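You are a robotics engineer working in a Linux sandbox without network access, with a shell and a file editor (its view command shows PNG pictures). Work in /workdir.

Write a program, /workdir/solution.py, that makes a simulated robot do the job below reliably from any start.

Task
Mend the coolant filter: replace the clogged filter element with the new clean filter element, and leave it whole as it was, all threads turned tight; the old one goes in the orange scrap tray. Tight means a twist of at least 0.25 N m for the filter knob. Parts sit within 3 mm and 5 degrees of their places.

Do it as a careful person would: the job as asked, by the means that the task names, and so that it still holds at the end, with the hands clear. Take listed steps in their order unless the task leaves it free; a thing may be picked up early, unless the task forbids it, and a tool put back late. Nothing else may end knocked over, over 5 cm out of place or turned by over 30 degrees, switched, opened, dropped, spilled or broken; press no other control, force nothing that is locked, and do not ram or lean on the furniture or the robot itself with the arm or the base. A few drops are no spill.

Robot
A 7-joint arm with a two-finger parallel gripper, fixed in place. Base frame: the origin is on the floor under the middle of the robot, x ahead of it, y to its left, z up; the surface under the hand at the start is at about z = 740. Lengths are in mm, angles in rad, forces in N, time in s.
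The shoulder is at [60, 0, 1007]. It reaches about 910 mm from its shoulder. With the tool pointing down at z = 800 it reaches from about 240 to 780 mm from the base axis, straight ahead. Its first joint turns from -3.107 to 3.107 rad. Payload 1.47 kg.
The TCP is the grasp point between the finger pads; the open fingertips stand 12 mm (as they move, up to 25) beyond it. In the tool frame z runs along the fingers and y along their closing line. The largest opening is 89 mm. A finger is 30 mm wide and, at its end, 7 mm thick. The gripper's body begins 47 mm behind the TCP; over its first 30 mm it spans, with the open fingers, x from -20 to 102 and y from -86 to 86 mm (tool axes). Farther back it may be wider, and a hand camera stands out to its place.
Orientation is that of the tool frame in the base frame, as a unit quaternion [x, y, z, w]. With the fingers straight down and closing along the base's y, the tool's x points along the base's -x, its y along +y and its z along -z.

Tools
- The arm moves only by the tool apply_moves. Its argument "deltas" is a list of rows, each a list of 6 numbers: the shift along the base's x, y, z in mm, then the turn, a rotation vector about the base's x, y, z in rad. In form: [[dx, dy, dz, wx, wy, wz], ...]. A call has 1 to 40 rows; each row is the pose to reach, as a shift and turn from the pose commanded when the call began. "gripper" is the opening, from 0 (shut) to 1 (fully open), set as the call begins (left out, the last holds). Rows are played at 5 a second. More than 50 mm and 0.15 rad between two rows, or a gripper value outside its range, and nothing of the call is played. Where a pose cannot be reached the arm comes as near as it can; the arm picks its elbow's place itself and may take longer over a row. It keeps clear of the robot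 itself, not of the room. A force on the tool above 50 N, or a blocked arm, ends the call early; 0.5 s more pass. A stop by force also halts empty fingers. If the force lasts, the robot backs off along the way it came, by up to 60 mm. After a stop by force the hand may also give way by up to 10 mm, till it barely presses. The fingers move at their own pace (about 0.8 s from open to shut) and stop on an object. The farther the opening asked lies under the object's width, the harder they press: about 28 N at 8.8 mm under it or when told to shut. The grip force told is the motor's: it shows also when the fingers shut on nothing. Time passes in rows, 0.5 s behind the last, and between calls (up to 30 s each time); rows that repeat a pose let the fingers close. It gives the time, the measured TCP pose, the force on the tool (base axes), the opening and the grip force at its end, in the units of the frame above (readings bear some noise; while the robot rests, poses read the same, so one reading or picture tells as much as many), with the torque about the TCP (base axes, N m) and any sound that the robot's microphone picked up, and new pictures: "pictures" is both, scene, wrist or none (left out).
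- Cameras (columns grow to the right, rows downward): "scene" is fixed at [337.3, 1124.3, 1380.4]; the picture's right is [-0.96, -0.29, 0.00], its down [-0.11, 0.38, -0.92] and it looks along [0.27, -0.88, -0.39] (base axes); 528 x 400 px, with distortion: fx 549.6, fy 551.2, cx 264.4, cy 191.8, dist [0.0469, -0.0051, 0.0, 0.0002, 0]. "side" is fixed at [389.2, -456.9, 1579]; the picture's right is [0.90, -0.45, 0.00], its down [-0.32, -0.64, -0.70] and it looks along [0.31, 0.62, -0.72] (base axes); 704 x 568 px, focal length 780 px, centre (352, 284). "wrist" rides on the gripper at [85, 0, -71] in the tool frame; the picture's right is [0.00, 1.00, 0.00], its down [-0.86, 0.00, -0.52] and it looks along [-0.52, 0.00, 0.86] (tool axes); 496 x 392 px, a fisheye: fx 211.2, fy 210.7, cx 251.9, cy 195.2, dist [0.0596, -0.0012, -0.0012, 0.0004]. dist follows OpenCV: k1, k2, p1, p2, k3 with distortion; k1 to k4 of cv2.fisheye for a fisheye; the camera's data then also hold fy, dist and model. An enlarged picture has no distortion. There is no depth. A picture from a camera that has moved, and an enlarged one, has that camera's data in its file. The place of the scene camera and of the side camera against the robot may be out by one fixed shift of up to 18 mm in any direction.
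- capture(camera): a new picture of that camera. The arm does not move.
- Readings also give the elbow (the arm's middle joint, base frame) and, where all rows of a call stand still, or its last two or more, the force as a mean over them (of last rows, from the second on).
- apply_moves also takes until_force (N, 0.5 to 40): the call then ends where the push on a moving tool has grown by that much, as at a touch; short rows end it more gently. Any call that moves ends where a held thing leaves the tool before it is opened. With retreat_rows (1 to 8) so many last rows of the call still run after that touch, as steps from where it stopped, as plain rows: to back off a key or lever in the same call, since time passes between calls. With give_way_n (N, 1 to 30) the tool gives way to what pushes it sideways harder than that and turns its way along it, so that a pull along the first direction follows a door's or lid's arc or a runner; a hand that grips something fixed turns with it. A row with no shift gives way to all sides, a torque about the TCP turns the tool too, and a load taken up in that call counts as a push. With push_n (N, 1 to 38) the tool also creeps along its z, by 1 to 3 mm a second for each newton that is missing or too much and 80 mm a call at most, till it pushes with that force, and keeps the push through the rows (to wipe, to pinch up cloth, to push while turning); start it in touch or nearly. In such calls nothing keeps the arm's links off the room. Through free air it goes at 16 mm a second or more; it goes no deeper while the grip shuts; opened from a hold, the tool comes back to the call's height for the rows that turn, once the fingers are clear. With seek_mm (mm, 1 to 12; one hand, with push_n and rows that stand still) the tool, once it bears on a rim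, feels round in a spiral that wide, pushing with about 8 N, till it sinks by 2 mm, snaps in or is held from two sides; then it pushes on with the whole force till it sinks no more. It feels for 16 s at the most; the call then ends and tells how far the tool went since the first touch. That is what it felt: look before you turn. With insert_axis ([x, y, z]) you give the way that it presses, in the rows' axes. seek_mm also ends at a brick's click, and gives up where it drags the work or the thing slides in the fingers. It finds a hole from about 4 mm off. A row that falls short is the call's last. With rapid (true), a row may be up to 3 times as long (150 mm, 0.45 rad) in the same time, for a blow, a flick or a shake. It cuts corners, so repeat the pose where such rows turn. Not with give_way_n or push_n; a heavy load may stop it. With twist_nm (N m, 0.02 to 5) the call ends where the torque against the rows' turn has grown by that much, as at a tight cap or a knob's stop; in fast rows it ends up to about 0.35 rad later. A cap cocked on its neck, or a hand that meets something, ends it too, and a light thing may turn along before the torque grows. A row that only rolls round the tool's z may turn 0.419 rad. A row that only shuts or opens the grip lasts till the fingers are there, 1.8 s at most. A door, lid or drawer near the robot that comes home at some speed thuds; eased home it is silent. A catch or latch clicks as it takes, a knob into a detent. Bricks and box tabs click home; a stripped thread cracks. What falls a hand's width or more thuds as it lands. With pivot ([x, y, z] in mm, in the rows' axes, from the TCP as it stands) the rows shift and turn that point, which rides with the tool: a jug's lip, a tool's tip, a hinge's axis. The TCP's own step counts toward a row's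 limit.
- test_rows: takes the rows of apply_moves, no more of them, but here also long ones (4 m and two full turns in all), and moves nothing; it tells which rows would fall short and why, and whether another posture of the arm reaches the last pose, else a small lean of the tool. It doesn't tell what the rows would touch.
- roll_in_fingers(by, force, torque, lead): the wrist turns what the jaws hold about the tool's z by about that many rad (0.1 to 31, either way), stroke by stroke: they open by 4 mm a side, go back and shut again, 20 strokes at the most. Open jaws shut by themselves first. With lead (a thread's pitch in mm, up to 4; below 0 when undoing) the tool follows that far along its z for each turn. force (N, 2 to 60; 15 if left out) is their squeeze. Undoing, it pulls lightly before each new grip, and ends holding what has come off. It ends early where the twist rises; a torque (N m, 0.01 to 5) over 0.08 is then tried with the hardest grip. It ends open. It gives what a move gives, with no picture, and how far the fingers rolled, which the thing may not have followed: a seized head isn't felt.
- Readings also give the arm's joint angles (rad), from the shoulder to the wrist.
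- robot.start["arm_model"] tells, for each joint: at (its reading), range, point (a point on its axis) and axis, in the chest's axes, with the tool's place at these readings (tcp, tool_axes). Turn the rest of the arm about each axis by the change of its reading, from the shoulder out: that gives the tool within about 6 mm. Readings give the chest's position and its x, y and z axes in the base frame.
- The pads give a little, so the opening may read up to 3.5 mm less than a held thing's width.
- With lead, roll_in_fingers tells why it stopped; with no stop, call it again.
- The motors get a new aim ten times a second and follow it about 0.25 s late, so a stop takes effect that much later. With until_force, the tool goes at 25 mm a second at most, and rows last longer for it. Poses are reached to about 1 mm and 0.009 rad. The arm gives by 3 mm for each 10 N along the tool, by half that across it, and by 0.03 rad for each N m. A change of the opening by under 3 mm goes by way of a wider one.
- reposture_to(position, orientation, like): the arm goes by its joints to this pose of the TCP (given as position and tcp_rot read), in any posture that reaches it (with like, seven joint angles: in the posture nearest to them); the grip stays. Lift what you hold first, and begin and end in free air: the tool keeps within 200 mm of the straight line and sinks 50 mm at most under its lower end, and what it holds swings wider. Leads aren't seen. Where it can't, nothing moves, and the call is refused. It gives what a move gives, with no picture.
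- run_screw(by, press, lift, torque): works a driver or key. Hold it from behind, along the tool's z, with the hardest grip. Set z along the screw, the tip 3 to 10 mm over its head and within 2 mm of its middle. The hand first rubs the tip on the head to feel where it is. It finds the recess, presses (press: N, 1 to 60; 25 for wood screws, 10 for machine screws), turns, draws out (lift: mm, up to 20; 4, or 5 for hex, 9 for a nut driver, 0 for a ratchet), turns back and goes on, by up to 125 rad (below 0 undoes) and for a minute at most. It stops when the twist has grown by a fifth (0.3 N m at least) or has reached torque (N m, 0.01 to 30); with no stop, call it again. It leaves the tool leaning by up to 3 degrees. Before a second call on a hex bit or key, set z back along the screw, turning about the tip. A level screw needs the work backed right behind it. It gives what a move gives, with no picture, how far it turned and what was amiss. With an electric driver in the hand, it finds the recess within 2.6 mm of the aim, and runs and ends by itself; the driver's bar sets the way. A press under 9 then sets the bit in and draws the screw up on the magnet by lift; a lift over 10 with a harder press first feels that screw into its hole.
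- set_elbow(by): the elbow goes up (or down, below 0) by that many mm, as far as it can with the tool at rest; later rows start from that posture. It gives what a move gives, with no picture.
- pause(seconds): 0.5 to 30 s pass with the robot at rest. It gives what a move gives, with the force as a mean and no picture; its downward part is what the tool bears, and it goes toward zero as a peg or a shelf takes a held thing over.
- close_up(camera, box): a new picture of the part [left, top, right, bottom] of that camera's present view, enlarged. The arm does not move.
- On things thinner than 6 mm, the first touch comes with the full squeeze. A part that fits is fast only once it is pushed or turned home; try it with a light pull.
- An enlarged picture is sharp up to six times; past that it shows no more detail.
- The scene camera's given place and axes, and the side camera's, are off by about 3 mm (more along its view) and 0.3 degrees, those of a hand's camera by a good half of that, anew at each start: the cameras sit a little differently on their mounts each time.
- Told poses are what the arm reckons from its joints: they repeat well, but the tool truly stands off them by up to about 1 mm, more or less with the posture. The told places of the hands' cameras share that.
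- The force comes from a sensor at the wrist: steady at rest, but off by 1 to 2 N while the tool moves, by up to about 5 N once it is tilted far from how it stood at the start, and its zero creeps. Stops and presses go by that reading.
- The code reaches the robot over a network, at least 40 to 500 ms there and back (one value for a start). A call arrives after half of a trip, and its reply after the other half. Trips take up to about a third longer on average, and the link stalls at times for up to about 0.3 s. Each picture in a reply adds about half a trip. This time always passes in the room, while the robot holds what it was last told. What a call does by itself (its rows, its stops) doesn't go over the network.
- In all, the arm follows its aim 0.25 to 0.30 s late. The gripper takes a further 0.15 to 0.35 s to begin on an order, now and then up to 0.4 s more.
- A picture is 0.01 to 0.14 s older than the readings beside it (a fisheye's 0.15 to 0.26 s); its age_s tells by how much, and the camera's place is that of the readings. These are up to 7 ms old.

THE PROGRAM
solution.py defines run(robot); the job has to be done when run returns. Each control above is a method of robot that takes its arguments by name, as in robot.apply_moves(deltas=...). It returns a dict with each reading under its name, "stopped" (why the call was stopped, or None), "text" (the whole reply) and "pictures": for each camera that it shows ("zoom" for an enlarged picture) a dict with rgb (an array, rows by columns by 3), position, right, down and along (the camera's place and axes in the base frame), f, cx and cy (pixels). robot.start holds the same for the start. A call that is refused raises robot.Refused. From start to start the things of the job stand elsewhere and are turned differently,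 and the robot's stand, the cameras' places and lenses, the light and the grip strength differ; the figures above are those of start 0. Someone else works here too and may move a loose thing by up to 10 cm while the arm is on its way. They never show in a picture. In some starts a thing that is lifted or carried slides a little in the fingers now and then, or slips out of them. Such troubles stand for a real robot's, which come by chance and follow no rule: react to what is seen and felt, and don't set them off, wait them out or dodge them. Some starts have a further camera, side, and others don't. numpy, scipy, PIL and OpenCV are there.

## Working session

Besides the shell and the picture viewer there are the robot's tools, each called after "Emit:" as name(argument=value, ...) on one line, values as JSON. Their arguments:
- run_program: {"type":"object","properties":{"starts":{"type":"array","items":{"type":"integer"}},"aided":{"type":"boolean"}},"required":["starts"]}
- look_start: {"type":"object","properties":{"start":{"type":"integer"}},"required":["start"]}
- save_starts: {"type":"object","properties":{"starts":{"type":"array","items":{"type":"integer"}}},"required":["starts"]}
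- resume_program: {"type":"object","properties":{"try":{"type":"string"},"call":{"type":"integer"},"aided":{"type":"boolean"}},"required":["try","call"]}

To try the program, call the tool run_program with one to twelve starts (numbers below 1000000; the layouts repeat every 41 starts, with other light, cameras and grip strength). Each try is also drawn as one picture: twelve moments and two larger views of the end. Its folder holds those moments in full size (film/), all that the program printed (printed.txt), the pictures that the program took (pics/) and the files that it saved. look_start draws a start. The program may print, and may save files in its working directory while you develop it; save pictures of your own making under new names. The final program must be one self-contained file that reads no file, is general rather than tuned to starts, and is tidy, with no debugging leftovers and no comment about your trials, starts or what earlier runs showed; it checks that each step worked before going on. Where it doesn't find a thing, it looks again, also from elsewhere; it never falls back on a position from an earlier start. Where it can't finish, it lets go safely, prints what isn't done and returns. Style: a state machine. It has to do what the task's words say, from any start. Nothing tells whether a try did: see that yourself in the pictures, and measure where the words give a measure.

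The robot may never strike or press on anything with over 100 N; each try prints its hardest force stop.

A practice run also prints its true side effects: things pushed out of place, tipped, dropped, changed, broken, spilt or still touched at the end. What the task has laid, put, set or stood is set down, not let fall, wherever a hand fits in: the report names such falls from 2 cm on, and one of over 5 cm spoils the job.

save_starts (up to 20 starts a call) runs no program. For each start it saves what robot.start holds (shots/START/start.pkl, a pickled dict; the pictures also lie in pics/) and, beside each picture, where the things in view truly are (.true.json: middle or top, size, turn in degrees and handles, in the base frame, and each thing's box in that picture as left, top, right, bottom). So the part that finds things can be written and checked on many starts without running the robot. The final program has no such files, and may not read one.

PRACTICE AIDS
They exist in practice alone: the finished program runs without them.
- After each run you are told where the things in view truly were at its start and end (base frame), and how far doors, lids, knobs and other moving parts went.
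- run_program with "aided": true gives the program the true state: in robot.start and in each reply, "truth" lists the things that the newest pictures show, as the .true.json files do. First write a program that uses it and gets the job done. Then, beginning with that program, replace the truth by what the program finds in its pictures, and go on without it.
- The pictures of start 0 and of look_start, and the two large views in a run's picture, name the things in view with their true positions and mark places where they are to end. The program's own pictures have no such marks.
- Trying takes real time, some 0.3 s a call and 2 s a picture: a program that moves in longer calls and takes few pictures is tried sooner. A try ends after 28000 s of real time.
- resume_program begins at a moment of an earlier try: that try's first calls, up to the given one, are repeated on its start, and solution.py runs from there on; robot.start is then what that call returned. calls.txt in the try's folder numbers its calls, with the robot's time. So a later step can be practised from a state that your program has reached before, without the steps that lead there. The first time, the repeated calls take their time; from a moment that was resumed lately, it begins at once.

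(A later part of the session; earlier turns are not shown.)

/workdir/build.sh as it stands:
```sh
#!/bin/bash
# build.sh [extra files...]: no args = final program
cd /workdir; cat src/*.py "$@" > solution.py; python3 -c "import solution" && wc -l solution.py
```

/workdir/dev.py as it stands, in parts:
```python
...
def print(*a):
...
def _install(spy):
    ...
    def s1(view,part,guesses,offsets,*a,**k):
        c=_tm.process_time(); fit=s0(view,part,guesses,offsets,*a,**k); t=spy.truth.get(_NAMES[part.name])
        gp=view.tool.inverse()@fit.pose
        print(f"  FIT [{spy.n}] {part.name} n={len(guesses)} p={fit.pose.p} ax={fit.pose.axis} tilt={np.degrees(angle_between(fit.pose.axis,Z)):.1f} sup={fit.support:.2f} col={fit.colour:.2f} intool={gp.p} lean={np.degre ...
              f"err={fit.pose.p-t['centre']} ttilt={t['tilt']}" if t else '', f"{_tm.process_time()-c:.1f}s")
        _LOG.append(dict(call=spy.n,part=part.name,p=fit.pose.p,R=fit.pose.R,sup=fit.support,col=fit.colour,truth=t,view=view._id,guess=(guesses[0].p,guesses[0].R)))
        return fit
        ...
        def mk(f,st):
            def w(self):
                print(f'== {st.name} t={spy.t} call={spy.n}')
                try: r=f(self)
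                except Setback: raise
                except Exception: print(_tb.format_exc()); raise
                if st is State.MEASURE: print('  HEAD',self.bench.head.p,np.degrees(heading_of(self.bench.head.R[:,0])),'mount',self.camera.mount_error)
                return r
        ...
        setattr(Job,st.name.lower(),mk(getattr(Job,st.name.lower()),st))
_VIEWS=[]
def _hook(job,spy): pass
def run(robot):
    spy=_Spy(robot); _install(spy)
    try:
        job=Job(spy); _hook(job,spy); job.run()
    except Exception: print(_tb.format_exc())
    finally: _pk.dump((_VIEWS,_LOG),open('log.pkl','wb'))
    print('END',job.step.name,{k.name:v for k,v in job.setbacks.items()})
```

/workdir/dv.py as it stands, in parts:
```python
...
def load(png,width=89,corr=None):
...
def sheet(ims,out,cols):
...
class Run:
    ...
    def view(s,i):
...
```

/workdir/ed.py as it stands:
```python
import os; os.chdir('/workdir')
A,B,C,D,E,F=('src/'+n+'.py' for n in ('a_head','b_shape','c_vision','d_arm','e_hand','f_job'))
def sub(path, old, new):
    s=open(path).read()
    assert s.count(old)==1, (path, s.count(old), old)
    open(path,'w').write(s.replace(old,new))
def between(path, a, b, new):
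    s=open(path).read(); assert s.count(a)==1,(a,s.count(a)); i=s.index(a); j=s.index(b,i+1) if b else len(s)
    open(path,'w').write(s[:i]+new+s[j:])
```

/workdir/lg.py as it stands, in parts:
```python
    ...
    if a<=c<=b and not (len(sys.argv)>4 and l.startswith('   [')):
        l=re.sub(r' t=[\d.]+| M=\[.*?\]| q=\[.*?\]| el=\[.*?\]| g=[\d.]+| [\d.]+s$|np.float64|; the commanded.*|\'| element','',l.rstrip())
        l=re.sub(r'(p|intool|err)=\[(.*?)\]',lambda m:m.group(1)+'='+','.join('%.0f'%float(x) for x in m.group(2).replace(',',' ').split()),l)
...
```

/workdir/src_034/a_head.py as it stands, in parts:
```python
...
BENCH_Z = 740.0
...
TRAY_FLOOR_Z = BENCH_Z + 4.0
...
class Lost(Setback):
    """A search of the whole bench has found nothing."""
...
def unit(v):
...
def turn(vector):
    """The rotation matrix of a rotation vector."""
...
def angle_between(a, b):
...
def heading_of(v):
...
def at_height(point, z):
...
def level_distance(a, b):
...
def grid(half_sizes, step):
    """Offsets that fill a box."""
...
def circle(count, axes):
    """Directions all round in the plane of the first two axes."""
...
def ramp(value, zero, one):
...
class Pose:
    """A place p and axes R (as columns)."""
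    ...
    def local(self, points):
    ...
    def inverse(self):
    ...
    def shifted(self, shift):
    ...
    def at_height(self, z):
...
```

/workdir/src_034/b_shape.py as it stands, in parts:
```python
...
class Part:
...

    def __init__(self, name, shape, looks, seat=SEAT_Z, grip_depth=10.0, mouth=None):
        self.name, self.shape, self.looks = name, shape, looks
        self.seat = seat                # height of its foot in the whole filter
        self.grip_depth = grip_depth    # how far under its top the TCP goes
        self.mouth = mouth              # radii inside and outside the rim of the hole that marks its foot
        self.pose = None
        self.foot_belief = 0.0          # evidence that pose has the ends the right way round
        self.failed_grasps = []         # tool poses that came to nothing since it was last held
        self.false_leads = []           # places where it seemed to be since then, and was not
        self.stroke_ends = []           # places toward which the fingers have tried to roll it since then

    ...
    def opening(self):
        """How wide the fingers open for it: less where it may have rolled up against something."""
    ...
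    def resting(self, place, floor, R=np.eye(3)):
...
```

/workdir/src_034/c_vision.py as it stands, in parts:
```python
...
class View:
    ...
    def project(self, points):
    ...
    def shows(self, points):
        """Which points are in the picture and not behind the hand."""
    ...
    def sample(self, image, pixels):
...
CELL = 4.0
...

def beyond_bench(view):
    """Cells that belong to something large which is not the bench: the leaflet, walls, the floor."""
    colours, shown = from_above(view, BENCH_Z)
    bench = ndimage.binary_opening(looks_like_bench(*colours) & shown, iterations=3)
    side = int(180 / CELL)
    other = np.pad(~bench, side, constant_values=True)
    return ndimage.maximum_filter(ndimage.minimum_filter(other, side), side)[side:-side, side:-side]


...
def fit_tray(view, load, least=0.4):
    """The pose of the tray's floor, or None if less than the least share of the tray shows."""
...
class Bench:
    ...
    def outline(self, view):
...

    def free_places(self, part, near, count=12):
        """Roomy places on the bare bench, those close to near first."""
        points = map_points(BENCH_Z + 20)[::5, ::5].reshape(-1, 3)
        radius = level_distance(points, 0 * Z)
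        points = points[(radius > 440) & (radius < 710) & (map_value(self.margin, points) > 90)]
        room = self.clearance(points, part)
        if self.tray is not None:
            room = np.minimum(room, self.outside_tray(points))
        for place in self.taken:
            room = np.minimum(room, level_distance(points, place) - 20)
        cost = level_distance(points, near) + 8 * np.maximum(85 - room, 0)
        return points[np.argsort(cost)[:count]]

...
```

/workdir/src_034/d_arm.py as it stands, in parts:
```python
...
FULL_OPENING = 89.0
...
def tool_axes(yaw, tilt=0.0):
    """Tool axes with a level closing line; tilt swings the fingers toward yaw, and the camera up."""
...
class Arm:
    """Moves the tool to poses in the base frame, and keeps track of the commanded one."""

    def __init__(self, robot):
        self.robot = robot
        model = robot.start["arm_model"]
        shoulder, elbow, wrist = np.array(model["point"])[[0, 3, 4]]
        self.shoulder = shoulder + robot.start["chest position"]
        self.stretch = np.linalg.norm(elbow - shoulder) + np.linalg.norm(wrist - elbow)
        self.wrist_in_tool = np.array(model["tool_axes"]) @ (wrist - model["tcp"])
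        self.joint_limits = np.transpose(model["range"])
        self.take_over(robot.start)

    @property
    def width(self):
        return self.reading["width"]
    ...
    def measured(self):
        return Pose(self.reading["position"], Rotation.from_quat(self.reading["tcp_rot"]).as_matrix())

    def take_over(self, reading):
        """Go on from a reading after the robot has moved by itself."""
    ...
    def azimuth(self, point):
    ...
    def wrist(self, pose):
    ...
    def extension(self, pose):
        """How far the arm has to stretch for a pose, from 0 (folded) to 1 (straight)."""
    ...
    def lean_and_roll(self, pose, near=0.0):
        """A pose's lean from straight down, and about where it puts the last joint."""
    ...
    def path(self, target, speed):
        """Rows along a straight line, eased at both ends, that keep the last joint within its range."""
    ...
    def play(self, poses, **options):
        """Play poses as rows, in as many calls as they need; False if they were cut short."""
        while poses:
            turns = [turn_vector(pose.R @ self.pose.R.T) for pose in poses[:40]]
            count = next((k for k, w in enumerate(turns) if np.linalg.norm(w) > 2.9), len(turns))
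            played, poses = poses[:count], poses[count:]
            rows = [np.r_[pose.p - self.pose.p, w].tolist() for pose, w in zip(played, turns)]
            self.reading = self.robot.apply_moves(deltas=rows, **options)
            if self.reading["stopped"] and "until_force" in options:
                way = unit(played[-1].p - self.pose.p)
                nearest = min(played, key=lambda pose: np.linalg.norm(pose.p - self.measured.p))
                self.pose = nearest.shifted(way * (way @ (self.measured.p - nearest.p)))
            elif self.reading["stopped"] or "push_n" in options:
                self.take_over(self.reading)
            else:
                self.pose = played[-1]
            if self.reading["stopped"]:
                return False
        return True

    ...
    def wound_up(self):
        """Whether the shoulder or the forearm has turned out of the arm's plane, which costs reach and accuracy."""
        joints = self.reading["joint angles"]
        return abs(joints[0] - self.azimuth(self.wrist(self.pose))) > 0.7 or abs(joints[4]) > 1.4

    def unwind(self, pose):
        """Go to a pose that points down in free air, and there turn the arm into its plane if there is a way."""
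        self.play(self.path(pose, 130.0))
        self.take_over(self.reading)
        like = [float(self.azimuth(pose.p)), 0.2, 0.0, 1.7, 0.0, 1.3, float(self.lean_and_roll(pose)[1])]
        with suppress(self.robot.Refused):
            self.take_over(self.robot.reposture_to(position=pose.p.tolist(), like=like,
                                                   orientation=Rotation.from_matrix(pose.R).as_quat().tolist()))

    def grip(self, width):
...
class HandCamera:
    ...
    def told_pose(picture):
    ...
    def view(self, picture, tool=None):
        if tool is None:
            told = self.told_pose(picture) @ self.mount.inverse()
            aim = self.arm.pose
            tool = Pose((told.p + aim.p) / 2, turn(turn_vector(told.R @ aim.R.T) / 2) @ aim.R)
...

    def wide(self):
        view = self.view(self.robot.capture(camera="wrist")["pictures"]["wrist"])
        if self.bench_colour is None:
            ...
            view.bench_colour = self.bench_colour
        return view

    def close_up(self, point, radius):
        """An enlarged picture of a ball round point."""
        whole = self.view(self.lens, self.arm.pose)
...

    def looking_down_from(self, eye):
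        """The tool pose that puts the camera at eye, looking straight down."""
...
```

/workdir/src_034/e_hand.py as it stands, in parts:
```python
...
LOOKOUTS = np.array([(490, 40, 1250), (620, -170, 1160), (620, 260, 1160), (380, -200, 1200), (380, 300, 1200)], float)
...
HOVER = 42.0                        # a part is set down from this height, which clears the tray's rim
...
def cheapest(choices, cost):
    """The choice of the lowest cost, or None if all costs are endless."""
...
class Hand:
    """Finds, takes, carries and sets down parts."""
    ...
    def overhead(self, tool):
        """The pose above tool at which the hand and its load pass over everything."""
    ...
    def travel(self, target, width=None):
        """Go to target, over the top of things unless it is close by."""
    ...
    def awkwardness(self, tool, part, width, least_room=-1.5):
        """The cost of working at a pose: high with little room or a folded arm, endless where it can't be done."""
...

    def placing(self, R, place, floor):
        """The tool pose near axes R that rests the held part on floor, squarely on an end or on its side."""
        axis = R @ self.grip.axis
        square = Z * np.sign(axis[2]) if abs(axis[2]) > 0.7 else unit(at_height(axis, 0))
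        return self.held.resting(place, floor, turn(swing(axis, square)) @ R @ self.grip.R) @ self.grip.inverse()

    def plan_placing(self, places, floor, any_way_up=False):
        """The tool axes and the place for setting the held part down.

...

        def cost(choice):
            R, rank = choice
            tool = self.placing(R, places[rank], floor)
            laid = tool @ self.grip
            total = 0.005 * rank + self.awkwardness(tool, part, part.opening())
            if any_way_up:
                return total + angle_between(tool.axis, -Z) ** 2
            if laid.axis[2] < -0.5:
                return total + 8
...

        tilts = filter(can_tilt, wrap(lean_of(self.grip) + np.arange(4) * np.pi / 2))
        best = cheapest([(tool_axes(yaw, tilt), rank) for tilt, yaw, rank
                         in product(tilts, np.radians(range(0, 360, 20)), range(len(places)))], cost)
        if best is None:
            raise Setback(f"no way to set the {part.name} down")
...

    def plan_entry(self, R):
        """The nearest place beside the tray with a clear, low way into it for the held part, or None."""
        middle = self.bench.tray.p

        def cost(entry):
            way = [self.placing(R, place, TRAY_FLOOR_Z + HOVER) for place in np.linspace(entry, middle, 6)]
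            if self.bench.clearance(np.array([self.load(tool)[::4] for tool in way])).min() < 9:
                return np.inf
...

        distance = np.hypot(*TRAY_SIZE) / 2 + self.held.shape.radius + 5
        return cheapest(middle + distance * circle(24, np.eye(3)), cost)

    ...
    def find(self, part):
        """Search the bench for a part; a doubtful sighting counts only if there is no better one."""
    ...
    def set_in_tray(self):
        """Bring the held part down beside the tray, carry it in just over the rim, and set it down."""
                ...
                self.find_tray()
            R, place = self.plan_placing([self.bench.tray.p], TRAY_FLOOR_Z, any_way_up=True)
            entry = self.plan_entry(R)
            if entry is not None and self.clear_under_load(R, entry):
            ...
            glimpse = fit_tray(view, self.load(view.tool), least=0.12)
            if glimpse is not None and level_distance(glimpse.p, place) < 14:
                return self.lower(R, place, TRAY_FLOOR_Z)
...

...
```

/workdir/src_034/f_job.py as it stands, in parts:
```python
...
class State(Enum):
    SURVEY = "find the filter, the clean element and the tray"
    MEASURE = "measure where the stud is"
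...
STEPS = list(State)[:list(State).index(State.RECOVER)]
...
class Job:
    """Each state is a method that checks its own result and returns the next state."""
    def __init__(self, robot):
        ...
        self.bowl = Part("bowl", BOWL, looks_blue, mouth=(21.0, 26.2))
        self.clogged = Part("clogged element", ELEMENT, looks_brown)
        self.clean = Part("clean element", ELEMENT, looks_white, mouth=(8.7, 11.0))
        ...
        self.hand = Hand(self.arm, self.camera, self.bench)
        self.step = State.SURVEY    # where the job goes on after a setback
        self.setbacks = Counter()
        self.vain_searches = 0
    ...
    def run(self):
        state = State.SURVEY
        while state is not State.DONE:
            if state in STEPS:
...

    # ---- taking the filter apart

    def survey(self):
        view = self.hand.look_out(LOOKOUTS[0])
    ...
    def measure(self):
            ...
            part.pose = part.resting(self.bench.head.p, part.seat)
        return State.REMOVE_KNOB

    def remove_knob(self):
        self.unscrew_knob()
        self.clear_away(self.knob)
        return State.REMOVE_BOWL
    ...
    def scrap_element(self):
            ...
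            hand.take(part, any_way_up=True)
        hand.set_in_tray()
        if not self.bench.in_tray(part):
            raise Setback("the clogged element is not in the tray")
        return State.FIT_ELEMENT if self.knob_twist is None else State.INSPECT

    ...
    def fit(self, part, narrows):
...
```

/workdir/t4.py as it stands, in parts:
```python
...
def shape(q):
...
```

```bash
cd /workdir && ls shots/29 shots/29/pics; python3 -c "
from dv import *
fs=['shots/29/pics/000_scene.png','shots/29/pics/000_side.png','shots/275/pics/000_wrist.png','runs/034_start29/pics/005_wrist.png','runs/034_start23/pics/005_wrist.png','runs/034_start20/pics/005_wrist.png']
import os
ims=[]
for f in fs:
    if not os.path.exists(f): print('no',f); continue
    im=np.array(Image.open(f).convert('RGB')); s=520/im.shape[1]; ims.append(cv2.resize(im,None,fx=s,fy=s,interpolation=cv2.INTER_AREA))
sheet(ims,'v_a.png',3)
"; head -12 runs/034_start20/calls.txt; ls runs/034_start20/pics | head -12
```

```text
shots/29:
pics
start.pkl

shots/29/pics:
000_scene.json
000_scene.png
000_scene.true.json
000_side.json
000_side.png
000_side.true.json
000_wrist.json
000_wrist.png
000_wrist.true.json
1 5.5 s apply_moves
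2 7.0 s apply_moves
3 8.0 s apply_moves
4 8.2 s capture
5 10.0 s apply_moves
6 10.1 s capture
7 11.4 s close_up
8 13.4 s apply_moves
9 13.5 s capture
10 14.7 s close_up
11 21.2 s apply_moves
12 22.3 s apply_moves
000_scene.json
000_scene.png
000_side.json
000_side.png
000_wrist.json
000_wrist.png
005_wrist.json
005_wrist.png
007_wrist.json
007_wrist.png
008_zoom.json
008_zoom.png
```

View /workdir/v_a.png

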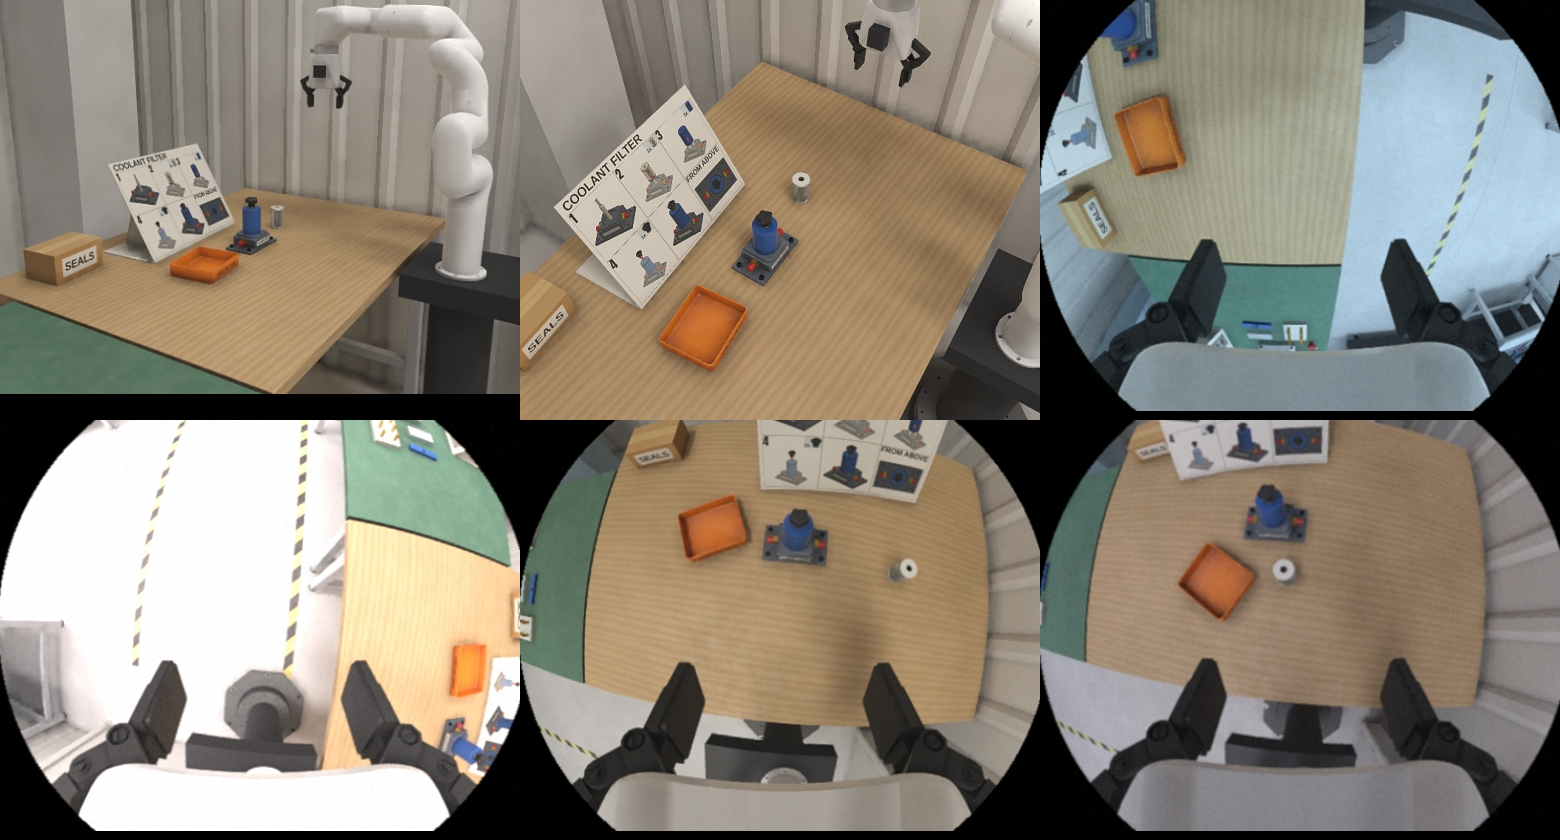

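```bash
cd /workdir && cat > t40.py <<'E'
from dv import *
import time
sh=np.array([60,0,1007.])
def half(view, shoulder,r=440):
    points = at_height(shoulder, BENCH_Z) + grid([r, r, 0], 6)
    points = points[view.shows(points) & (level_distance(points, shoulder) < r)]
    red, _, blue = view.sample(view.tones, view.project(points)).T
    low, high = np.percentile(red - blue, [10, 90])
    wood = ramp(red - blue, low, high) - 0.5
    headings = np.radians(np.arange(-180, 180, 0.5))
    sc=[np.cumsum(wood[np.argsort(-points @ turn(h * Z)[:, 0])]).max() for h in headings]
    return headings[np.argmax(sc)], max(sc)/np.maximum(wood,0).sum(), (wood>0).mean(), high-low
fs=[sorted(glob.glob(d+'/pics/00[1-9]_wrist.png'))[0] for d in sorted(glob.glob('runs/03[34]_*'))]+sorted(glob.glob('runs/034_start29/pics/0*_wrist.png'))[:8]
for f in fs:
    v=load(f); t=time.time(); h,*s=half(v,sh); print(f,v.camera.p,round(np.degrees(h),1),np.array(s),round(time.time()-t,1))
E
python3 t40.py
```

```text
runs/033_start452/pics/005_wrist.png [ 490.    40.1 1249.7] -0.5 [1.   0.51 0.33] 0.1
runs/033_start453/pics/005_wrist.png [ 490.    40.8 1249.9] -1.0 [0.98 0.61 0.32] 0.1
runs/033_start455/pics/005_wrist.png [ 490.7   40.3 1250. ] -1.0 [1.   0.5  0.33] 0.1
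runs/033_start457/pics/005_wrist.png [ 491.1   39.8 1250.5] -1.0 [1.   0.79 0.32] 0.1
runs/033_start459/pics/005_wrist.png [ 490.6   39.6 1250.6] -0.5 [1.   0.5  0.32] 0.1
runs/033_start461/pics/005_wrist.png [ 490.5   40.3 1250.4] 0.5 [1.   0.78 0.32] 0.1
runs/033_start463/pics/005_wrist.png [ 489.2   39.4 1250.4] -1.0 [1.   0.51 0.34] 0.1
runs/033_start464/pics/005_wrist.png [ 488.4   39.1 1249.8] -0.5 [0.99 0.76 0.33] 0.1
runs/033_start465/pics/005_wrist.png [ 489.7   39.1 1249.5] -1.0 [1.   0.63 0.33] 0.1
runs/033_start466/pics/005_wrist.png [ 490.2   39.1 1250.3] -0.5 [1.   0.78 0.34] 0.1
runs/033_start468/pics/005_wrist.png [ 490.6   39.6 1250.7] -1.0 [1.   0.63 0.34] 0.1
runs/033_start470/pics/005_wrist.png [ 491.8   40.5 1250.5] -1.0 [1.   0.5  0.35] 0.1
runs/034_start20/pics/005_wrist.png [ 490.4   38.2 1250.2] -0.5 [1.   0.5  0.32] 0.1
runs/034_start21/pics/005_wrist.png [ 490.1   38.5 1250.1] -1.0 [1.   0.5  0.32] 0.1
runs/034_start22/pics/005_wrist.png [ 490.7   41.8 1250.3] -0.5 [1.   0.79 0.32] 0.1
runs/034_start23/pics/005_wrist.png [ 489.2   38.8 1249.8] 0.0 [1.   0.64 0.35] 0.1
runs/034_start24/pics/005_wrist.png [ 488.9   39.9 1249.5] 0.5 [0.99 0.62 0.32] 0.1
runs/034_start25/pics/005_wrist.png [ 489.8   38.7 1250.7] -0.5 [0.98 0.76 0.32] 0.1
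runs/034_start26/pics/005_wrist.png [ 489.7   39.4 1250.5] -1.0 [1.   0.78 0.35] 0.1
runs/034_start27/pics/005_wrist.png [ 490.4   40.9 1250.1] -0.5 [1.   0.51 0.34] 0.1
runs/034_start28/pics/005_wrist.png [ 489.9   40.2 1250. ] -0.5 [1.   0.78 0.33] 0.1
runs/034_start29/pics/005_wrist.png [ 490.2   38.5 1249.9] -92.0 [0.96 0.17 0.34] 0.1
runs/034_start30/pics/005_wrist.png [ 490.6   40.1 1250. ] 0.0 [1.   0.5  0.34] 0.1
runs/034_start31/pics/005_wrist.png [ 490.    40.8 1249.5] -1.0 [1.   0.63 0.34] 0.1
runs/034_start29/pics/000_wrist.png [-165.  -472.5 1220.2] -90.5 [1.   0.3  0.36] 0.3
runs/034_start29/pics/005_wrist.png [ 490.2   38.5 1249.9] -92.0 [0.96 0.17 0.34] 0.1
runs/034_start29/pics/007_wrist.png [ 490.2   38.5 1249.9] -92.0 [0.95 0.14 0.36] 0.1
runs/034_start29/pics/021_wrist.png [ 619.9 -170.5 1159.7] -89.5 [1.   0.37 0.37] 0.0
runs/034_start29/pics/035_wrist.png [ 619.5  259.2 1160.4] -61.5 [0.95 0.32 0.09] 0.1
runs/034_start29/pics/048_wrist.png [ 380.1 -201.1 1199.1] -91.0 [1.   0.45 0.41] 0.2
runs/034_start29/pics/058_wrist.png [ 380.4  299.5 1200.2] -69.5 [0.83 0.29 0.11] 0.1
runs/034_start29/pics/073_wrist.png [ 490.4   38.8 1250.1] -91.5 [0.96 0.14 0.36] 0.1
```

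```bash
cd /workdir && cat > t40.py <<'E'
from dv import *
import time
sh=np.array([60,0,1007.])
def half(view, shoulder,r=440,step=4):
    points = at_height(shoulder, BENCH_Z) + grid([r, r, 0], step)
    points = points[view.shows(points) & (level_distance(points, shoulder) < r)]
    red, _, blue = view.sample(view.tones, view.project(points)).T
    wood = ramp(red - blue, *np.percentile(red - blue, [10, 90])) - 0.5
    return heading_of(max(circle(720,np.eye(3)), key=lambda way: np.cumsum(wood[np.argsort(-points @ way)]).max()))
fs=[sorted(glob.glob(d+'/pics/00[1-9]_wrist.png'))[0] for d in sorted(glob.glob('runs/03[34]_*'))]
for r,step in ((440,4),(500,4),(440,3)):
  t=time.time();print(r,step,[round(np.degrees(half(load(f),sh,r,step)),1) for f in fs],(time.time()-t)/len(fs))
fs=sorted(glob.glob('shots/*/pics/000_wrist.png'),key=lambda f:int(f.split('/')[1]))
print([(f.split('/')[1],round(np.degrees(half(load(f),sh,500,6)))) for f in fs])
E
python3 t40.py | sed 's/np.float64//g'
```

```text
440 4 [(0.0), (-0.5), (-0.5), (-1.0), (-0.5), (-0.5), (-0.5), (-0.5), (-0.5), (-0.5), (-0.5), (-0.5), (-0.5), (0.0), (-0.5), (-0.5), (0.5), (-0.5), (-0.5), (-0.5), (-0.5), (-92.0), (-0.5), (-0.5)] 0.22426165143648782
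500 4 [(-1.0), (-0.5), (-0.5), (-1.0), (-0.5), (-0.5), (-0.5), (-0.5), (-0.5), (-0.5), (-0.5), (-0.5), (0.0), (-0.5), (0.0), (-1.0), (0.0), (-0.5), (-0.5), (-0.5), (-0.5), (-91.0), (0.0), (-0.5)] 0.2914457420508067
440 3 [(-0.5), (-0.5), (-0.5), (-0.5), (-0.5), (-0.5), (-0.5), (-0.5), (-0.5), (-0.5), (-0.5), (-0.5), (-0.5), (-0.5), (-0.5), (-0.5), (-0.5), (-0.5), (-0.5), (-0.5), (-0.5), (-91.0), (0.0), (-1.0)] 0.4540938138961792
[('0', 1), ('1', 0), ('2', 0), ('3', 0), ('4', 0), ('5', 0), ('6', 0), ('7', -24), ('8', 0), ('9', 0), ('10', 0), ('11', 0), ('12', 0), ('13', -10), ('14', 0), ('15', 0), ('16', 0), ('17', 0), ('18', 0), ('19', 0), ('20', 0), ('21', 0), ('22', 0), ('23', -18), ('24', 0), ('25', -81), ('26', 0), ('27', 0), ('28', 0), ('29', -90), ('30', 0), ('31', 0), ('70', -90), ('111', -90), ('152', -90), ('193', -90), ('234', -91), ('275', -91), ('316', -90), ('357', -90), ('398', -90), ('439', -90), ('480', -91), ('1029', 0), ('100029', 0)]
```

```bash
cd /workdir && cat > e1.py <<'E'
from ed import *
sub(D,'''    """Moves the tool to poses in the base frame, and keeps track of the commanded one."""
''','''    """Moves the tool to poses, and keeps track of the commanded one.

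    Poses are in the work frame: the base frame, turned about the shoulder until the bench lies ahead.
    """
''')
sub(D,'''        self.take_over(robot.start)

    @property
    def width''','''        self.frame = Pose(0 * Z)
        self.take_over(robot.start)

    @property
    def width''')
sub(D,'''        return Pose(self.reading["position"], Rotation.from_quat(self.reading["tcp_rot"]).as_matrix())
''','''        told = Pose(self.reading["position"], Rotation.from_quat(self.reading["tcp_rot"]).as_matrix())
        return self.frame.inverse() @ told

    def face(self, heading):
        """Turn the work frame so that heading lies straight ahead."""
        change = Pose(self.shoulder, turn(heading * Z)) @ Pose(-self.shoulder)
        self.frame, self.pose = self.frame @ change, change.inverse() @ self.pose
''')
sub(D,'''            rows = [np.r_[pose.p - self.pose.p, w].tolist() for pose, w in zip(played, turns)]
''','''            rows = [np.r_[self.frame.R @ (pose.p - self.pose.p), self.frame.R @ w].tolist()
                    for pose, w in zip(played, turns)]
''')
sub(D,'''        joints = self.reading["joint angles"]
        return abs(joints[0] - self.azimuth(self.wrist(self.pose))) > 0.7 or abs(joints[4]) > 1.4
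''','''        joints = self.reading["joint angles"]
        return abs(joints[0] - self.azimuth(self.wrist(self.frame @ self.pose))) > 0.7 or abs(joints[4]) > 1.4
''')
sub(D,'''        like = [float(self.azimuth(pose.p)), 0.2, 0.0, 1.7, 0.0, 1.3, float(self.lean_and_roll(pose)[1])]
        with suppress(self.robot.Refused):
            self.take_over(self.robot.reposture_to(position=pose.p.tolist(), like=like,
                                                   orientation=Rotation.from_matrix(pose.R).as_quat().tolist()))
''','''        in_base = self.frame @ pose
        like = [float(self.azimuth(in_base.p)), 0.2, 0.0, 1.7, 0.0, 1.3, float(self.lean_and_roll(pose)[1])]
        with suppress(self.robot.Refused):
            self.take_over(self.robot.reposture_to(position=in_base.p.tolist(), like=like,
                                                   orientation=Rotation.from_matrix(in_base.R).as_quat().tolist()))
''')
sub(D,'''            told = self.told_pose(picture) @ self.mount.inverse()
''','''            told = self.arm.frame.inverse() @ self.told_pose(picture) @ self.mount.inverse()
''')
between(D,'''        view = self.view(self.robot.capture(camera="wrist")''','''
    def close_up''','''        return self.view(self.robot.capture(camera="wrist")["pictures"]["wrist"])
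''')
sub(C,'''def beyond_bench(view):''','''def bench_heading(view, shoulder):
    """The heading from the shoulder square to the bench's near edge, where warm wood meets the cold floor."""
    points = at_height(shoulder, BENCH_Z) + grid([440, 440, 0], CELL)
    points = points[view.shows(points) & (level_distance(points, shoulder) < 440)]
    red, _, blue = view.sample(view.tones, view.project(points)).T
    wood = ramp(red - blue, *np.percentile(red - blue, [10, 90])) - 0.5

    def wood_beyond_best_line(heading):
        return np.cumsum(wood[np.argsort(-points @ turn(heading * Z)[:, 0])]).max()

    return max(np.radians(np.arange(-85, 85.1, 0.25)), key=wood_beyond_best_line)


def colour_below(view):
    """The usual colour of the bench under the camera."""
    points = at_height(view.camera.p, BENCH_Z) + grid([120, 350, 0], 10)
    return np.median(view.sample(view.rgb, view.project(points[view.shows(points)])), 0)


def beyond_bench(view):''')
sub(F,'''    SURVEY = "find the filter''','''    FACE_BENCH = "turn to the bench"
    SURVEY = "find the filter''')
sub(F,'''        self.step = State.SURVEY    # where the job goes on after a setback
''','''        self.step = STEPS[0]        # where the job goes on after a setback
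''')
sub(F,'''        state = State.SURVEY
        while''','''        state = self.step
        while''')
sub(F,'''    # ---- taking the filter apart

    def survey(self):''','''    # ---- looking round

    def face_bench(self):
        """Look down from where the hand is, and turn until the bench's edge lies square ahead."""
        heading = self.arm.azimuth(self.arm.pose.p)
        for _ in range(4):
            self.arm.face(heading)
            self.hand.travel(self.camera.looking_down_from(LOOKOUTS[0]), FULL_OPENING)
            view = self.camera.wide()
            heading = bench_heading(view, self.arm.shoulder)
            if abs(heading) < 0.05:
                self.camera.bench_colour = colour_below(view)
                self.arm.face(heading)
                return State.SURVEY
        raise Lost("the bench's edge does not show clearly")

    def survey(self):''')
sub(F,'''        return State.REMOVE_KNOB

    def remove_knob''','''        return State.REMOVE_KNOB

    # ---- taking the filter apart

    def remove_knob''')
sub('dev.py',"err={fit.pose.p-t['centre']}","err={fit.pose.p-_JOB[0].arm.frame.local(np.array(t['centre']))}")
sub('dev.py',"job=Job(spy); _hook","job=Job(spy); _JOB.append(job); _hook")
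sub('dev.py',"_VIEWS=[]\n","_VIEWS=[]; _JOB=[]\n")
sub('dev.py',"                if st is State.MEASURE:","                if st is State.FACE_BENCH: print('HOOK heading',round(np.degrees(heading_of(self.arm.frame.R[:,0])),2),'t',spy.t)\n                if st is State.MEASURE:")
E
python3 e1.py && ./build.sh && cat > t41.py <<'E'
import glob,pickle,numpy as np,json
exec(''.join(open(f).read() for f in sorted(glob.glob('/workdir/src/*.py'))))
np.set_printoptions(precision=2,suppress=True)
import dv
class Rb: start=pickle.load(open('shots/23/start.pkl','rb'))
j=Job(Rb); v=dv.load('runs/034_start23/pics/005_wrist.png'); v.bench_colour=colour_below(v)
j.bench.outline(v); j.bench.tray=fit_tray(v,None); print(j.bench.tray.p, np.degrees(heading_of(j.bench.tray.R[:,0])))
T=json.load(open('shots/23/pics/000_side.true.json')); 
for t in (T if isinstance(T,list) else T['things']): print(t['name'],t.get('centre'),t.get('top'),t.get('yaw'))
E
python3 t41.py; cat runs/034_start23/printed.txt
```

```text
1822 solution.py
[708. 232. 744.] 109.99999999999999
clean filter element [639.0, -224.0, 775.0] None -79.0
filter bowl [680.0, 30.0, 817.0] None -90.0
filter knob [679.0, 30.0, 873.0] None -90.0
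orange scrap tray None [705.0, 234.0, 744.0] -68.0
scrap tray [705.0, 234.0, 757.0] None -68.0
Could not put the clogged element in the scrap tray: no way to set the clogged element down
Could not put the clogged element in the scrap tray: no way to set the clogged element down
Done: the element is changed, the old one is in the tray, the knob bears 0.52 N m.
```

```bash
cd /workdir && cat >> t41.py <<'E'
j.bench.head=Pose([680,30,740],turn(Z*np.pi/2)); h=j.hand; j.clean.pose=j.clean.resting([639,-224],740)
h.held=j.clogged
for tip in (0,0.1,0.2,0.3,0.45,0.6,0.75,-0.1,-0.2,-0.3,-0.45,-0.6,-0.75):
  h.grip=Pose(0*Z,turn(tip*Y))@Pose([0,0,25],np.diag([1.,-1,-1]))
  out=[]
  for dx in (0,20,40,60):
    t0=j.bench.tray; j.bench.tray=t0.shifted(dx*X)
    try:
        R,pl=h.plan_placing([j.bench.tray.p],TRAY_FLOOR_Z,True); tool=h.placing(R,pl,TRAY_FLOOR_Z); b=tool.shifted(-60*tool.axis)
        out.append(f"{h.awkwardness(tool,h.held,h.held.opening()):.2f} ext {j.arm.extension(tool):.3f} {j.arm.extension(h.overhead(b).shifted(20*Z)):.3f}")
    except Setback as e: out.append('NONE')
    j.bench.tray=t0
  print(tip,out)
E
python3 t41.py; grep -n "" runs/034_start23/calls.txt | sed -n 95,150p | cut -d: -f2 | tr '\n' ';'
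```

```text
[708. 232. 744.] 109.99999999999999
clean filter element [639.0, -224.0, 775.0] None -79.0
filter bowl [680.0, 30.0, 817.0] None -90.0
filter knob [679.0, 30.0, 873.0] None -90.0
orange scrap tray None [705.0, 234.0, 744.0] -68.0
scrap tray [705.0, 234.0, 757.0] None -68.0
0 ['NONE', 'NONE', 'NONE', 'NONE']
0.1 ['0.01 ext 0.940 0.985', '0.03 ext 0.946 0.983', 'NONE', 'NONE']
0.2 ['0.01 ext 0.935 0.977', '0.02 ext 0.938 0.972', '0.03 ext 0.946 0.974', 'NONE']
0.3 ['0.01 ext 0.931 0.972', '0.02 ext 0.922 0.950', '0.02 ext 0.950 0.977', '0.03 ext 0.949 0.965']
0.45 ['0.01 ext 0.929 0.965', '0.02 ext 0.901 0.920', '0.02 ext 0.929 0.946', '0.02 ext 0.957 0.972']
0.6 ['0.01 ext 0.929 0.961', '0.01 ext 0.956 0.985', '0.02 ext 0.913 0.919', '0.02 ext 0.940 0.944']
0.75 ['0.01 ext 0.934 0.959', '0.01 ext 0.959 0.983', '0.02 ext 0.903 0.896', '0.02 ext 0.929 0.921']
-0.1 ['0.01 ext 0.940 0.985', '0.03 ext 0.946 0.984', 'NONE', 'NONE']
-0.2 ['0.01 ext 0.936 0.978', '0.02 ext 0.940 0.975', '0.03 ext 0.949 0.977', '0.04 ext 0.964 0.987']
-0.3 ['0.01 ext 0.932 0.973', '0.02 ext 0.925 0.954', '0.01 ext 0.955 0.983', '0.03 ext 0.953 0.971']
-0.45 ['0.01 ext 0.930 0.967', '0.02 ext 0.906 0.925', '0.01 ext 0.936 0.955', '0.01 ext 0.966 0.984']
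-0.6 ['0.01 ext 0.932 0.963', '0.02 ext 0.892 0.901', '0.01 ext 0.922 0.930', '0.01 ext 0.952 0.960']
-0.75 ['0.01 ext 0.936 0.962', '0.02 ext 0.883 0.880', '0.01 ext 0.913 0.911', '0.01 ext 0.944 0.941']
95 358.4 s close_up;96 360.4 s apply_moves;97 361.7 s apply_moves;98 362.2 s close_up;99 366.5 s apply_moves;100 367.8 s apply_moves;101 368.3 s capture;102 369.0 s close_up;103 371.9 s apply_moves;104 374.4 s apply_moves;105 374.9 s capture;106 377.0 s apply_moves;107 377.6 s close_up;108 381.2 s apply_moves;109 383.6 s apply_moves;110 385.3 s apply_moves;111 387.0 s apply_moves;112 389.3 s apply_moves;113 389.9 s close_up;114 393.3 s apply_moves;115 397.4 s apply_moves;116 399.4 s apply_moves;117 399.9 s close_up;118 402.1 s apply_moves;119 405.4 s apply_moves;120 405.8 s close_up;121 408.6 s apply_moves;122 410.9 s apply_moves;123 413.4 s apply_moves;124 413.8 s close_up;125 418.1 s apply_moves;126 419.5 s apply_moves;127 420.1 s close_up;128 422.2 s apply_moves;129 423.6 s apply_moves;130 426.3 s apply_moves;131 428.8 s apply_moves;132 431.5 s apply_moves;133 435.2 s apply_moves;134 437.9 s apply_moves;135 440.0 s apply_moves;136 440.5 s close_up;137 443.2 s apply_moves;138 445.5 s apply_moves;139 445.9 s close_up;140 448.7 s apply_moves;141 451.2 s apply_moves;142 453.1 s apply_moves;143 453.5 s close_up;144 455.6 s apply_moves;145 458.9 s apply_moves;146 459.2 s close_up;147 462.1 s apply_moves;148 464.3 s apply_moves;149 466.9 s apply_moves;150 467.3 s close_up;
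```

```bash
cd /workdir && cat > t42.py <<'E'
import glob,pickle,json,numpy as np
def rad(p): return round(float(np.hypot(p[0]-60,p[1])))
o={}
for n in range(32):
    for cam in ('side','scene'):
        T=json.load(open(f'shots/{n}/pics/000_{cam}.true.json'))
        for t in (T if isinstance(T,list) else T['things']):
            if t.get('centre'): o.setdefault(t['name'],{})[n]=rad(t['centre'])
for k,v in o.items(): print(k,sorted(v.values()))
for f in sorted(glob.glob('runs/*/log.pkl')):
    try: V,_=pickle.load(open(f,'rb'))
    except Exception: continue
    try: ps=[v['truth']['scrap tray']['centre'] for v in V if 'scrap tray' in v['truth']]
    except Exception: continue
    if ps and np.ptp(ps,axis=0).max()>10: print(f,ps[0],ps[-1],rad(ps[0]),rad(ps[-1]))
E
python3 t42.py
```

```text
clean filter element [390, 392, 393, 404, 437, 482, 488, 508, 523, 524, 532, 534, 537, 544, 548, 561, 586, 590, 594, 596, 608, 609, 621, 623, 628, 634, 649, 652, 656, 693, 721, 756]
filter bowl [570, 571, 571, 576, 576, 576, 585, 585, 585, 585, 585, 585, 585, 592, 620, 620, 621, 621, 625, 625, 633, 633, 670, 670, 670, 671, 671, 671, 671, 675, 682, 682]
filter knob [569, 570, 570, 575, 575, 575, 584, 584, 584, 584, 584, 584, 584, 591, 619, 619, 620, 620, 624, 624, 633, 633, 669, 669, 669, 670, 670, 670, 670, 674, 682, 682]
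scrap tray [492, 536, 554, 565, 572, 609, 671, 671, 676, 686]
runs/021_start84/log.pkl [565.0, 181.0, 757.0] [647.0, 178.0, 757.0] 536 613
runs/021_start90/log.pkl [607.0, 224.0, 757.0] [462.0, 170.0, 757.0] 591 436
runs/022_start94/log.pkl [626.0, 197.0, 757.0] [596.0, 286.0, 815.0] 599 608
runs/022_start96/log.pkl [621.0, 339.0, 757.0] [631.0, 331.0, 757.0] 655 660
runs/023_start141/log.pkl [498.0, 225.0, 757.0] [500.0, 243.0, 757.0] 492 503
runs/028_start256/log.pkl [487.0, 233.0, 757.0] [462.0, 253.0, 757.0] 486 475
runs/028_start265/log.pkl [612.0, 258.0, 757.0] [603.0, 280.0, 757.0] 609 611
runs/031_start383/log.pkl [621.0, 339.0, 757.0] [619.0, 351.0, 757.0] 655 660
runs/033_start468/log.pkl [666.0, 289.0, 757.0] [666.0, 300.0, 757.0] 671 676
```

```bash
cd /workdir && cat > e2.py <<'E'
from ed import *
sub(B,'''grip_depth=10.0, mouth=None):''','''grip_depth=10.0, mouth=None, may_lean=0.0):''')
sub(B,'''        self.pose = None
        self.foot_belief''','''        self.may_lean = may_lean        # how far from square it may be when it is set down
        self.pose = None
        self.foot_belief''')
sub(F,'''ELEMENT, looks_brown)''','''ELEMENT, looks_brown, may_lean=0.22)''')
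between(E,'''    def placing(self''','''    def plan_placing''','''    def placing(self, R, place, floor):
        """The tool pose near axes R that rests the held part on floor, on an end or on its side."""
        axis = R @ self.grip.axis
        square = Z * np.sign(axis[2]) if abs(axis[2]) > 0.7 else unit(at_height(axis, 0))
        righting = unit(np.cross(axis, square)) * max(angle_between(axis, square) - self.held.may_lean, 0)
        return self.held.resting(place, floor, turn(righting) @ R @ self.grip.R) @ self.grip.inverse()

''')
sub(E,'''            R, rank = choice
            tool = self.placing(R, places[rank], floor)
            laid = tool @ self.grip
            total = 0.005 * rank + self.awkwardness(tool, part, part.opening())
            if any_way_up:
                return total + angle_between(tool.axis, -Z) ** 2
''','''            R, rank, lean = choice
            tool = self.placing(R, places[rank], floor)
            laid = tool @ self.grip
            total = 0.005 * rank + 10 * abs(lean) + self.awkwardness(tool, part, part.opening())
            if any_way_up:
                return total + 0.4 * (rank > 0) + angle_between(tool.axis, -Z) ** 2
''')
sub(E,'''        best = cheapest([(tool_axes(yaw, tilt), rank) for tilt, yaw, rank
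                         in product(tilts, np.radians(range(0, 360, 20)), range(len(places)))], cost)
''','''        slight_leans = np.unique(np.linspace(-part.may_lean, part.may_lean, 5))
        best = cheapest([(tool_axes(yaw, tilt + lean), rank, lean) for tilt, lean, yaw, rank
                         in product(tilts, slight_leans, np.radians(range(0, 360, 20)), range(len(places)))], cost)
''')
sub(E,'''    def plan_entry(self, R):
        """The nearest place beside the tray with a clear, low way into it for the held part, or None."""
        middle = self.bench.tray.p

        def cost(entry):
            way = [self.placing(R, place, TRAY_FLOOR_Z + HOVER) for place in np.linspace(entry, middle, 6)]
''','''    def plan_entry(self, R, place):
        """The nearest spot beside the tray with a clear, low way to place for the held part, or None."""
        def cost(entry):
            way = [self.placing(R, spot, TRAY_FLOOR_Z + HOVER) for spot in np.linspace(entry, place, 6)]
''')
sub(E,'''        return cheapest(middle + distance''','''        return cheapest(self.bench.tray.p + distance''')
sub(E,'''self.plan_placing([self.bench.tray.p], TRAY_FLOOR_Z, any_way_up=True)
            entry = self.plan_entry(R)''','''self.plan_placing(self.bench.places_in_tray(), TRAY_FLOOR_Z, any_way_up=True)
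            entry = self.plan_entry(R, place)''')
sub(E,'''level_distance(glimpse.p, place) < 14''','''level_distance(glimpse.p, self.bench.tray.p) < 14''')
sub(C,'''    def free_places(self''','''    def places_in_tray(self):
        """The middle of the tray, then places round it that are still well inside."""
        return [self.tray.p, *(self.tray.p + 24 * circle(8, self.tray.R))]

    def free_places(self''')
sub(F,'''        hand.set_in_tray()
        if not self''','''        hand.set_in_tray()
        if part.pose is None:
            hand.find(part)
        if not self''')
E
python3 e2.py && ./build.sh && python3 - <<'E'
s=open('/workdir/t41.py').read().replace('[j.bench.tray.p],TRAY','j.bench.places_in_tray(),TRAY').replace('(0,20,40,60)','(0,20,40,60,80,100)').replace('t0.shifted(dx*X)','t0.shifted(dx*unit(np.array([640,330,0.])))')
s=s.replace('''out.append(f"{h.awk''','''out.append(f"off {level_distance(pl,j.bench.tray.p):.0f} lean {angle_between((tool@h.grip).axis,Z):.2f} e{h.plan_entry(R,pl) is not None:d}"); 0 and (f"{h.awk''').replace('(0,0.1,0.2,0.3,0.45,0.6,0.75,-0.1,-0.2,-0.3,-0.45,-0.6,-0.75)','(0,0.1,-0.3)').replace('  print(tip,out)','  import time; print(tip,out,time.process_time())')
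exec(s)
E
```

```text
1829 solution.py
[708. 232. 744.] 109.99999999999999
clean filter element [639.0, -224.0, 775.0] None -79.0
filter bowl [680.0, 30.0, 817.0] None -90.0
filter knob [679.0, 30.0, 873.0] None -90.0
orange scrap tray None [705.0, 234.0, 744.0] -68.0
scrap tray [705.0, 234.0, 757.0] None -68.0
0 ['off 24 lean 0.00 e1', 'off 24 lean 0.00 e1', 'off 24 lean 0.11 e1', 'off 24 lean 0.11 e1', 'off 24 lean 0.22 e1', 'NONE'] 6.585547534
0.1 ['off 0 lean 0.00 e1', 'off 0 lean 0.00 e1', 'off 24 lean 0.00 e1', 'off 24 lean 0.11 e1', 'off 0 lean 0.22 e1', 'off 24 lean 0.22 e1'] 12.031943864
-0.3 ['off 0 lean 0.00 e1', 'off 0 lean 0.00 e1', 'off 0 lean 0.00 e1', 'off 0 lean 0.00 e1', 'off 0 lean 0.00 e1', 'off 24 lean 0.00 e1'] 17.566996636
```

```bash
cd /workdir && python3 - <<'E'
import glob,pickle,numpy as np,json
exec(''.join(open(f).read() for f in sorted(glob.glob('/workdir/src/*.py'))))
class Rb: start=pickle.load(open('shots/23/start.pkl','rb'))
j=Job(Rb)
for r in (670,682,690,700,720):
    print(r,[round(j.arm.extension(Pose([60+r,0,z],tool_axes(1.57))),3) for z in (860,928,951,965)])
o=[]
for n in range(32):
    T=json.load(open(f'shots/{n}/pics/000_side.true.json'))
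    for t in (T if isinstance(T,list) else T['things']):
        if t['name']=='filter bowl': o.append(tuple(t['centre'][:2]))
print(sorted(o))
E
cat > h_far.py <<'E'


def _hook(job,spy):
    f=Hand.plan_placing
    def g(self,places,floor,any_way_up=False):
        if not any_way_up: return f(self,places,floor)
        G=globals(); 
        for k in np.arange(0.5,1.0,0.01):
            G['STRETCHED']=k
            try: r=f(self,places,floor,True); break
            except Setback: pass
            finally: G['STRETCHED']=0.99
        t=self.placing(*r,floor); print('HOOK limit',k,'off',level_distance(r[1],places[0]),'lean',angle_between((t@self.grip).axis,Z))
        return r
    if int(spy.start['position'][0])%2: Hand.plan_placing=g
E
./build.sh dev.py h_far.py
```

```text
670 [np.float64(0.928), np.float64(0.951), np.float64(0.962), np.float64(0.968)]
682 [np.float64(0.947), np.float64(0.969), np.float64(0.979), np.float64(0.986)]
690 [np.float64(0.959), np.float64(0.981), np.float64(0.991), np.float64(0.998)]
700 [np.float64(0.974), np.float64(0.996), np.float64(1.006), np.float64(1.012)]
720 [np.float64(1.004), np.float64(1.026), np.float64(1.035), np.float64(1.042)]
[(180.0, -580.0), (630.0, -20.0), (630.0, 30.0), (630.0, 30.0), (630.0, 80.0), (630.0, 80.0), (630.0, 80.0), (630.0, 130.0), (630.0, 130.0), (630.0, 130.0), (630.0, 130.0), (630.0, 130.0), (630.0, 130.0), (630.0, 130.0), (680.0, -20.0), (680.0, -20.0), (680.0, 30.0), (680.0, 30.0), (680.0, 80.0), (680.0, 80.0), (680.0, 130.0), (680.0, 130.0), (730.0, -20.0), (730.0, -20.0), (730.0, -20.0), (730.0, 30.0), (730.0, 30.0), (730.0, 30.0), (730.0, 30.0), (730.0, 80.0), (730.0, 130.0), (730.0, 130.0)]
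1914 solution.py
```

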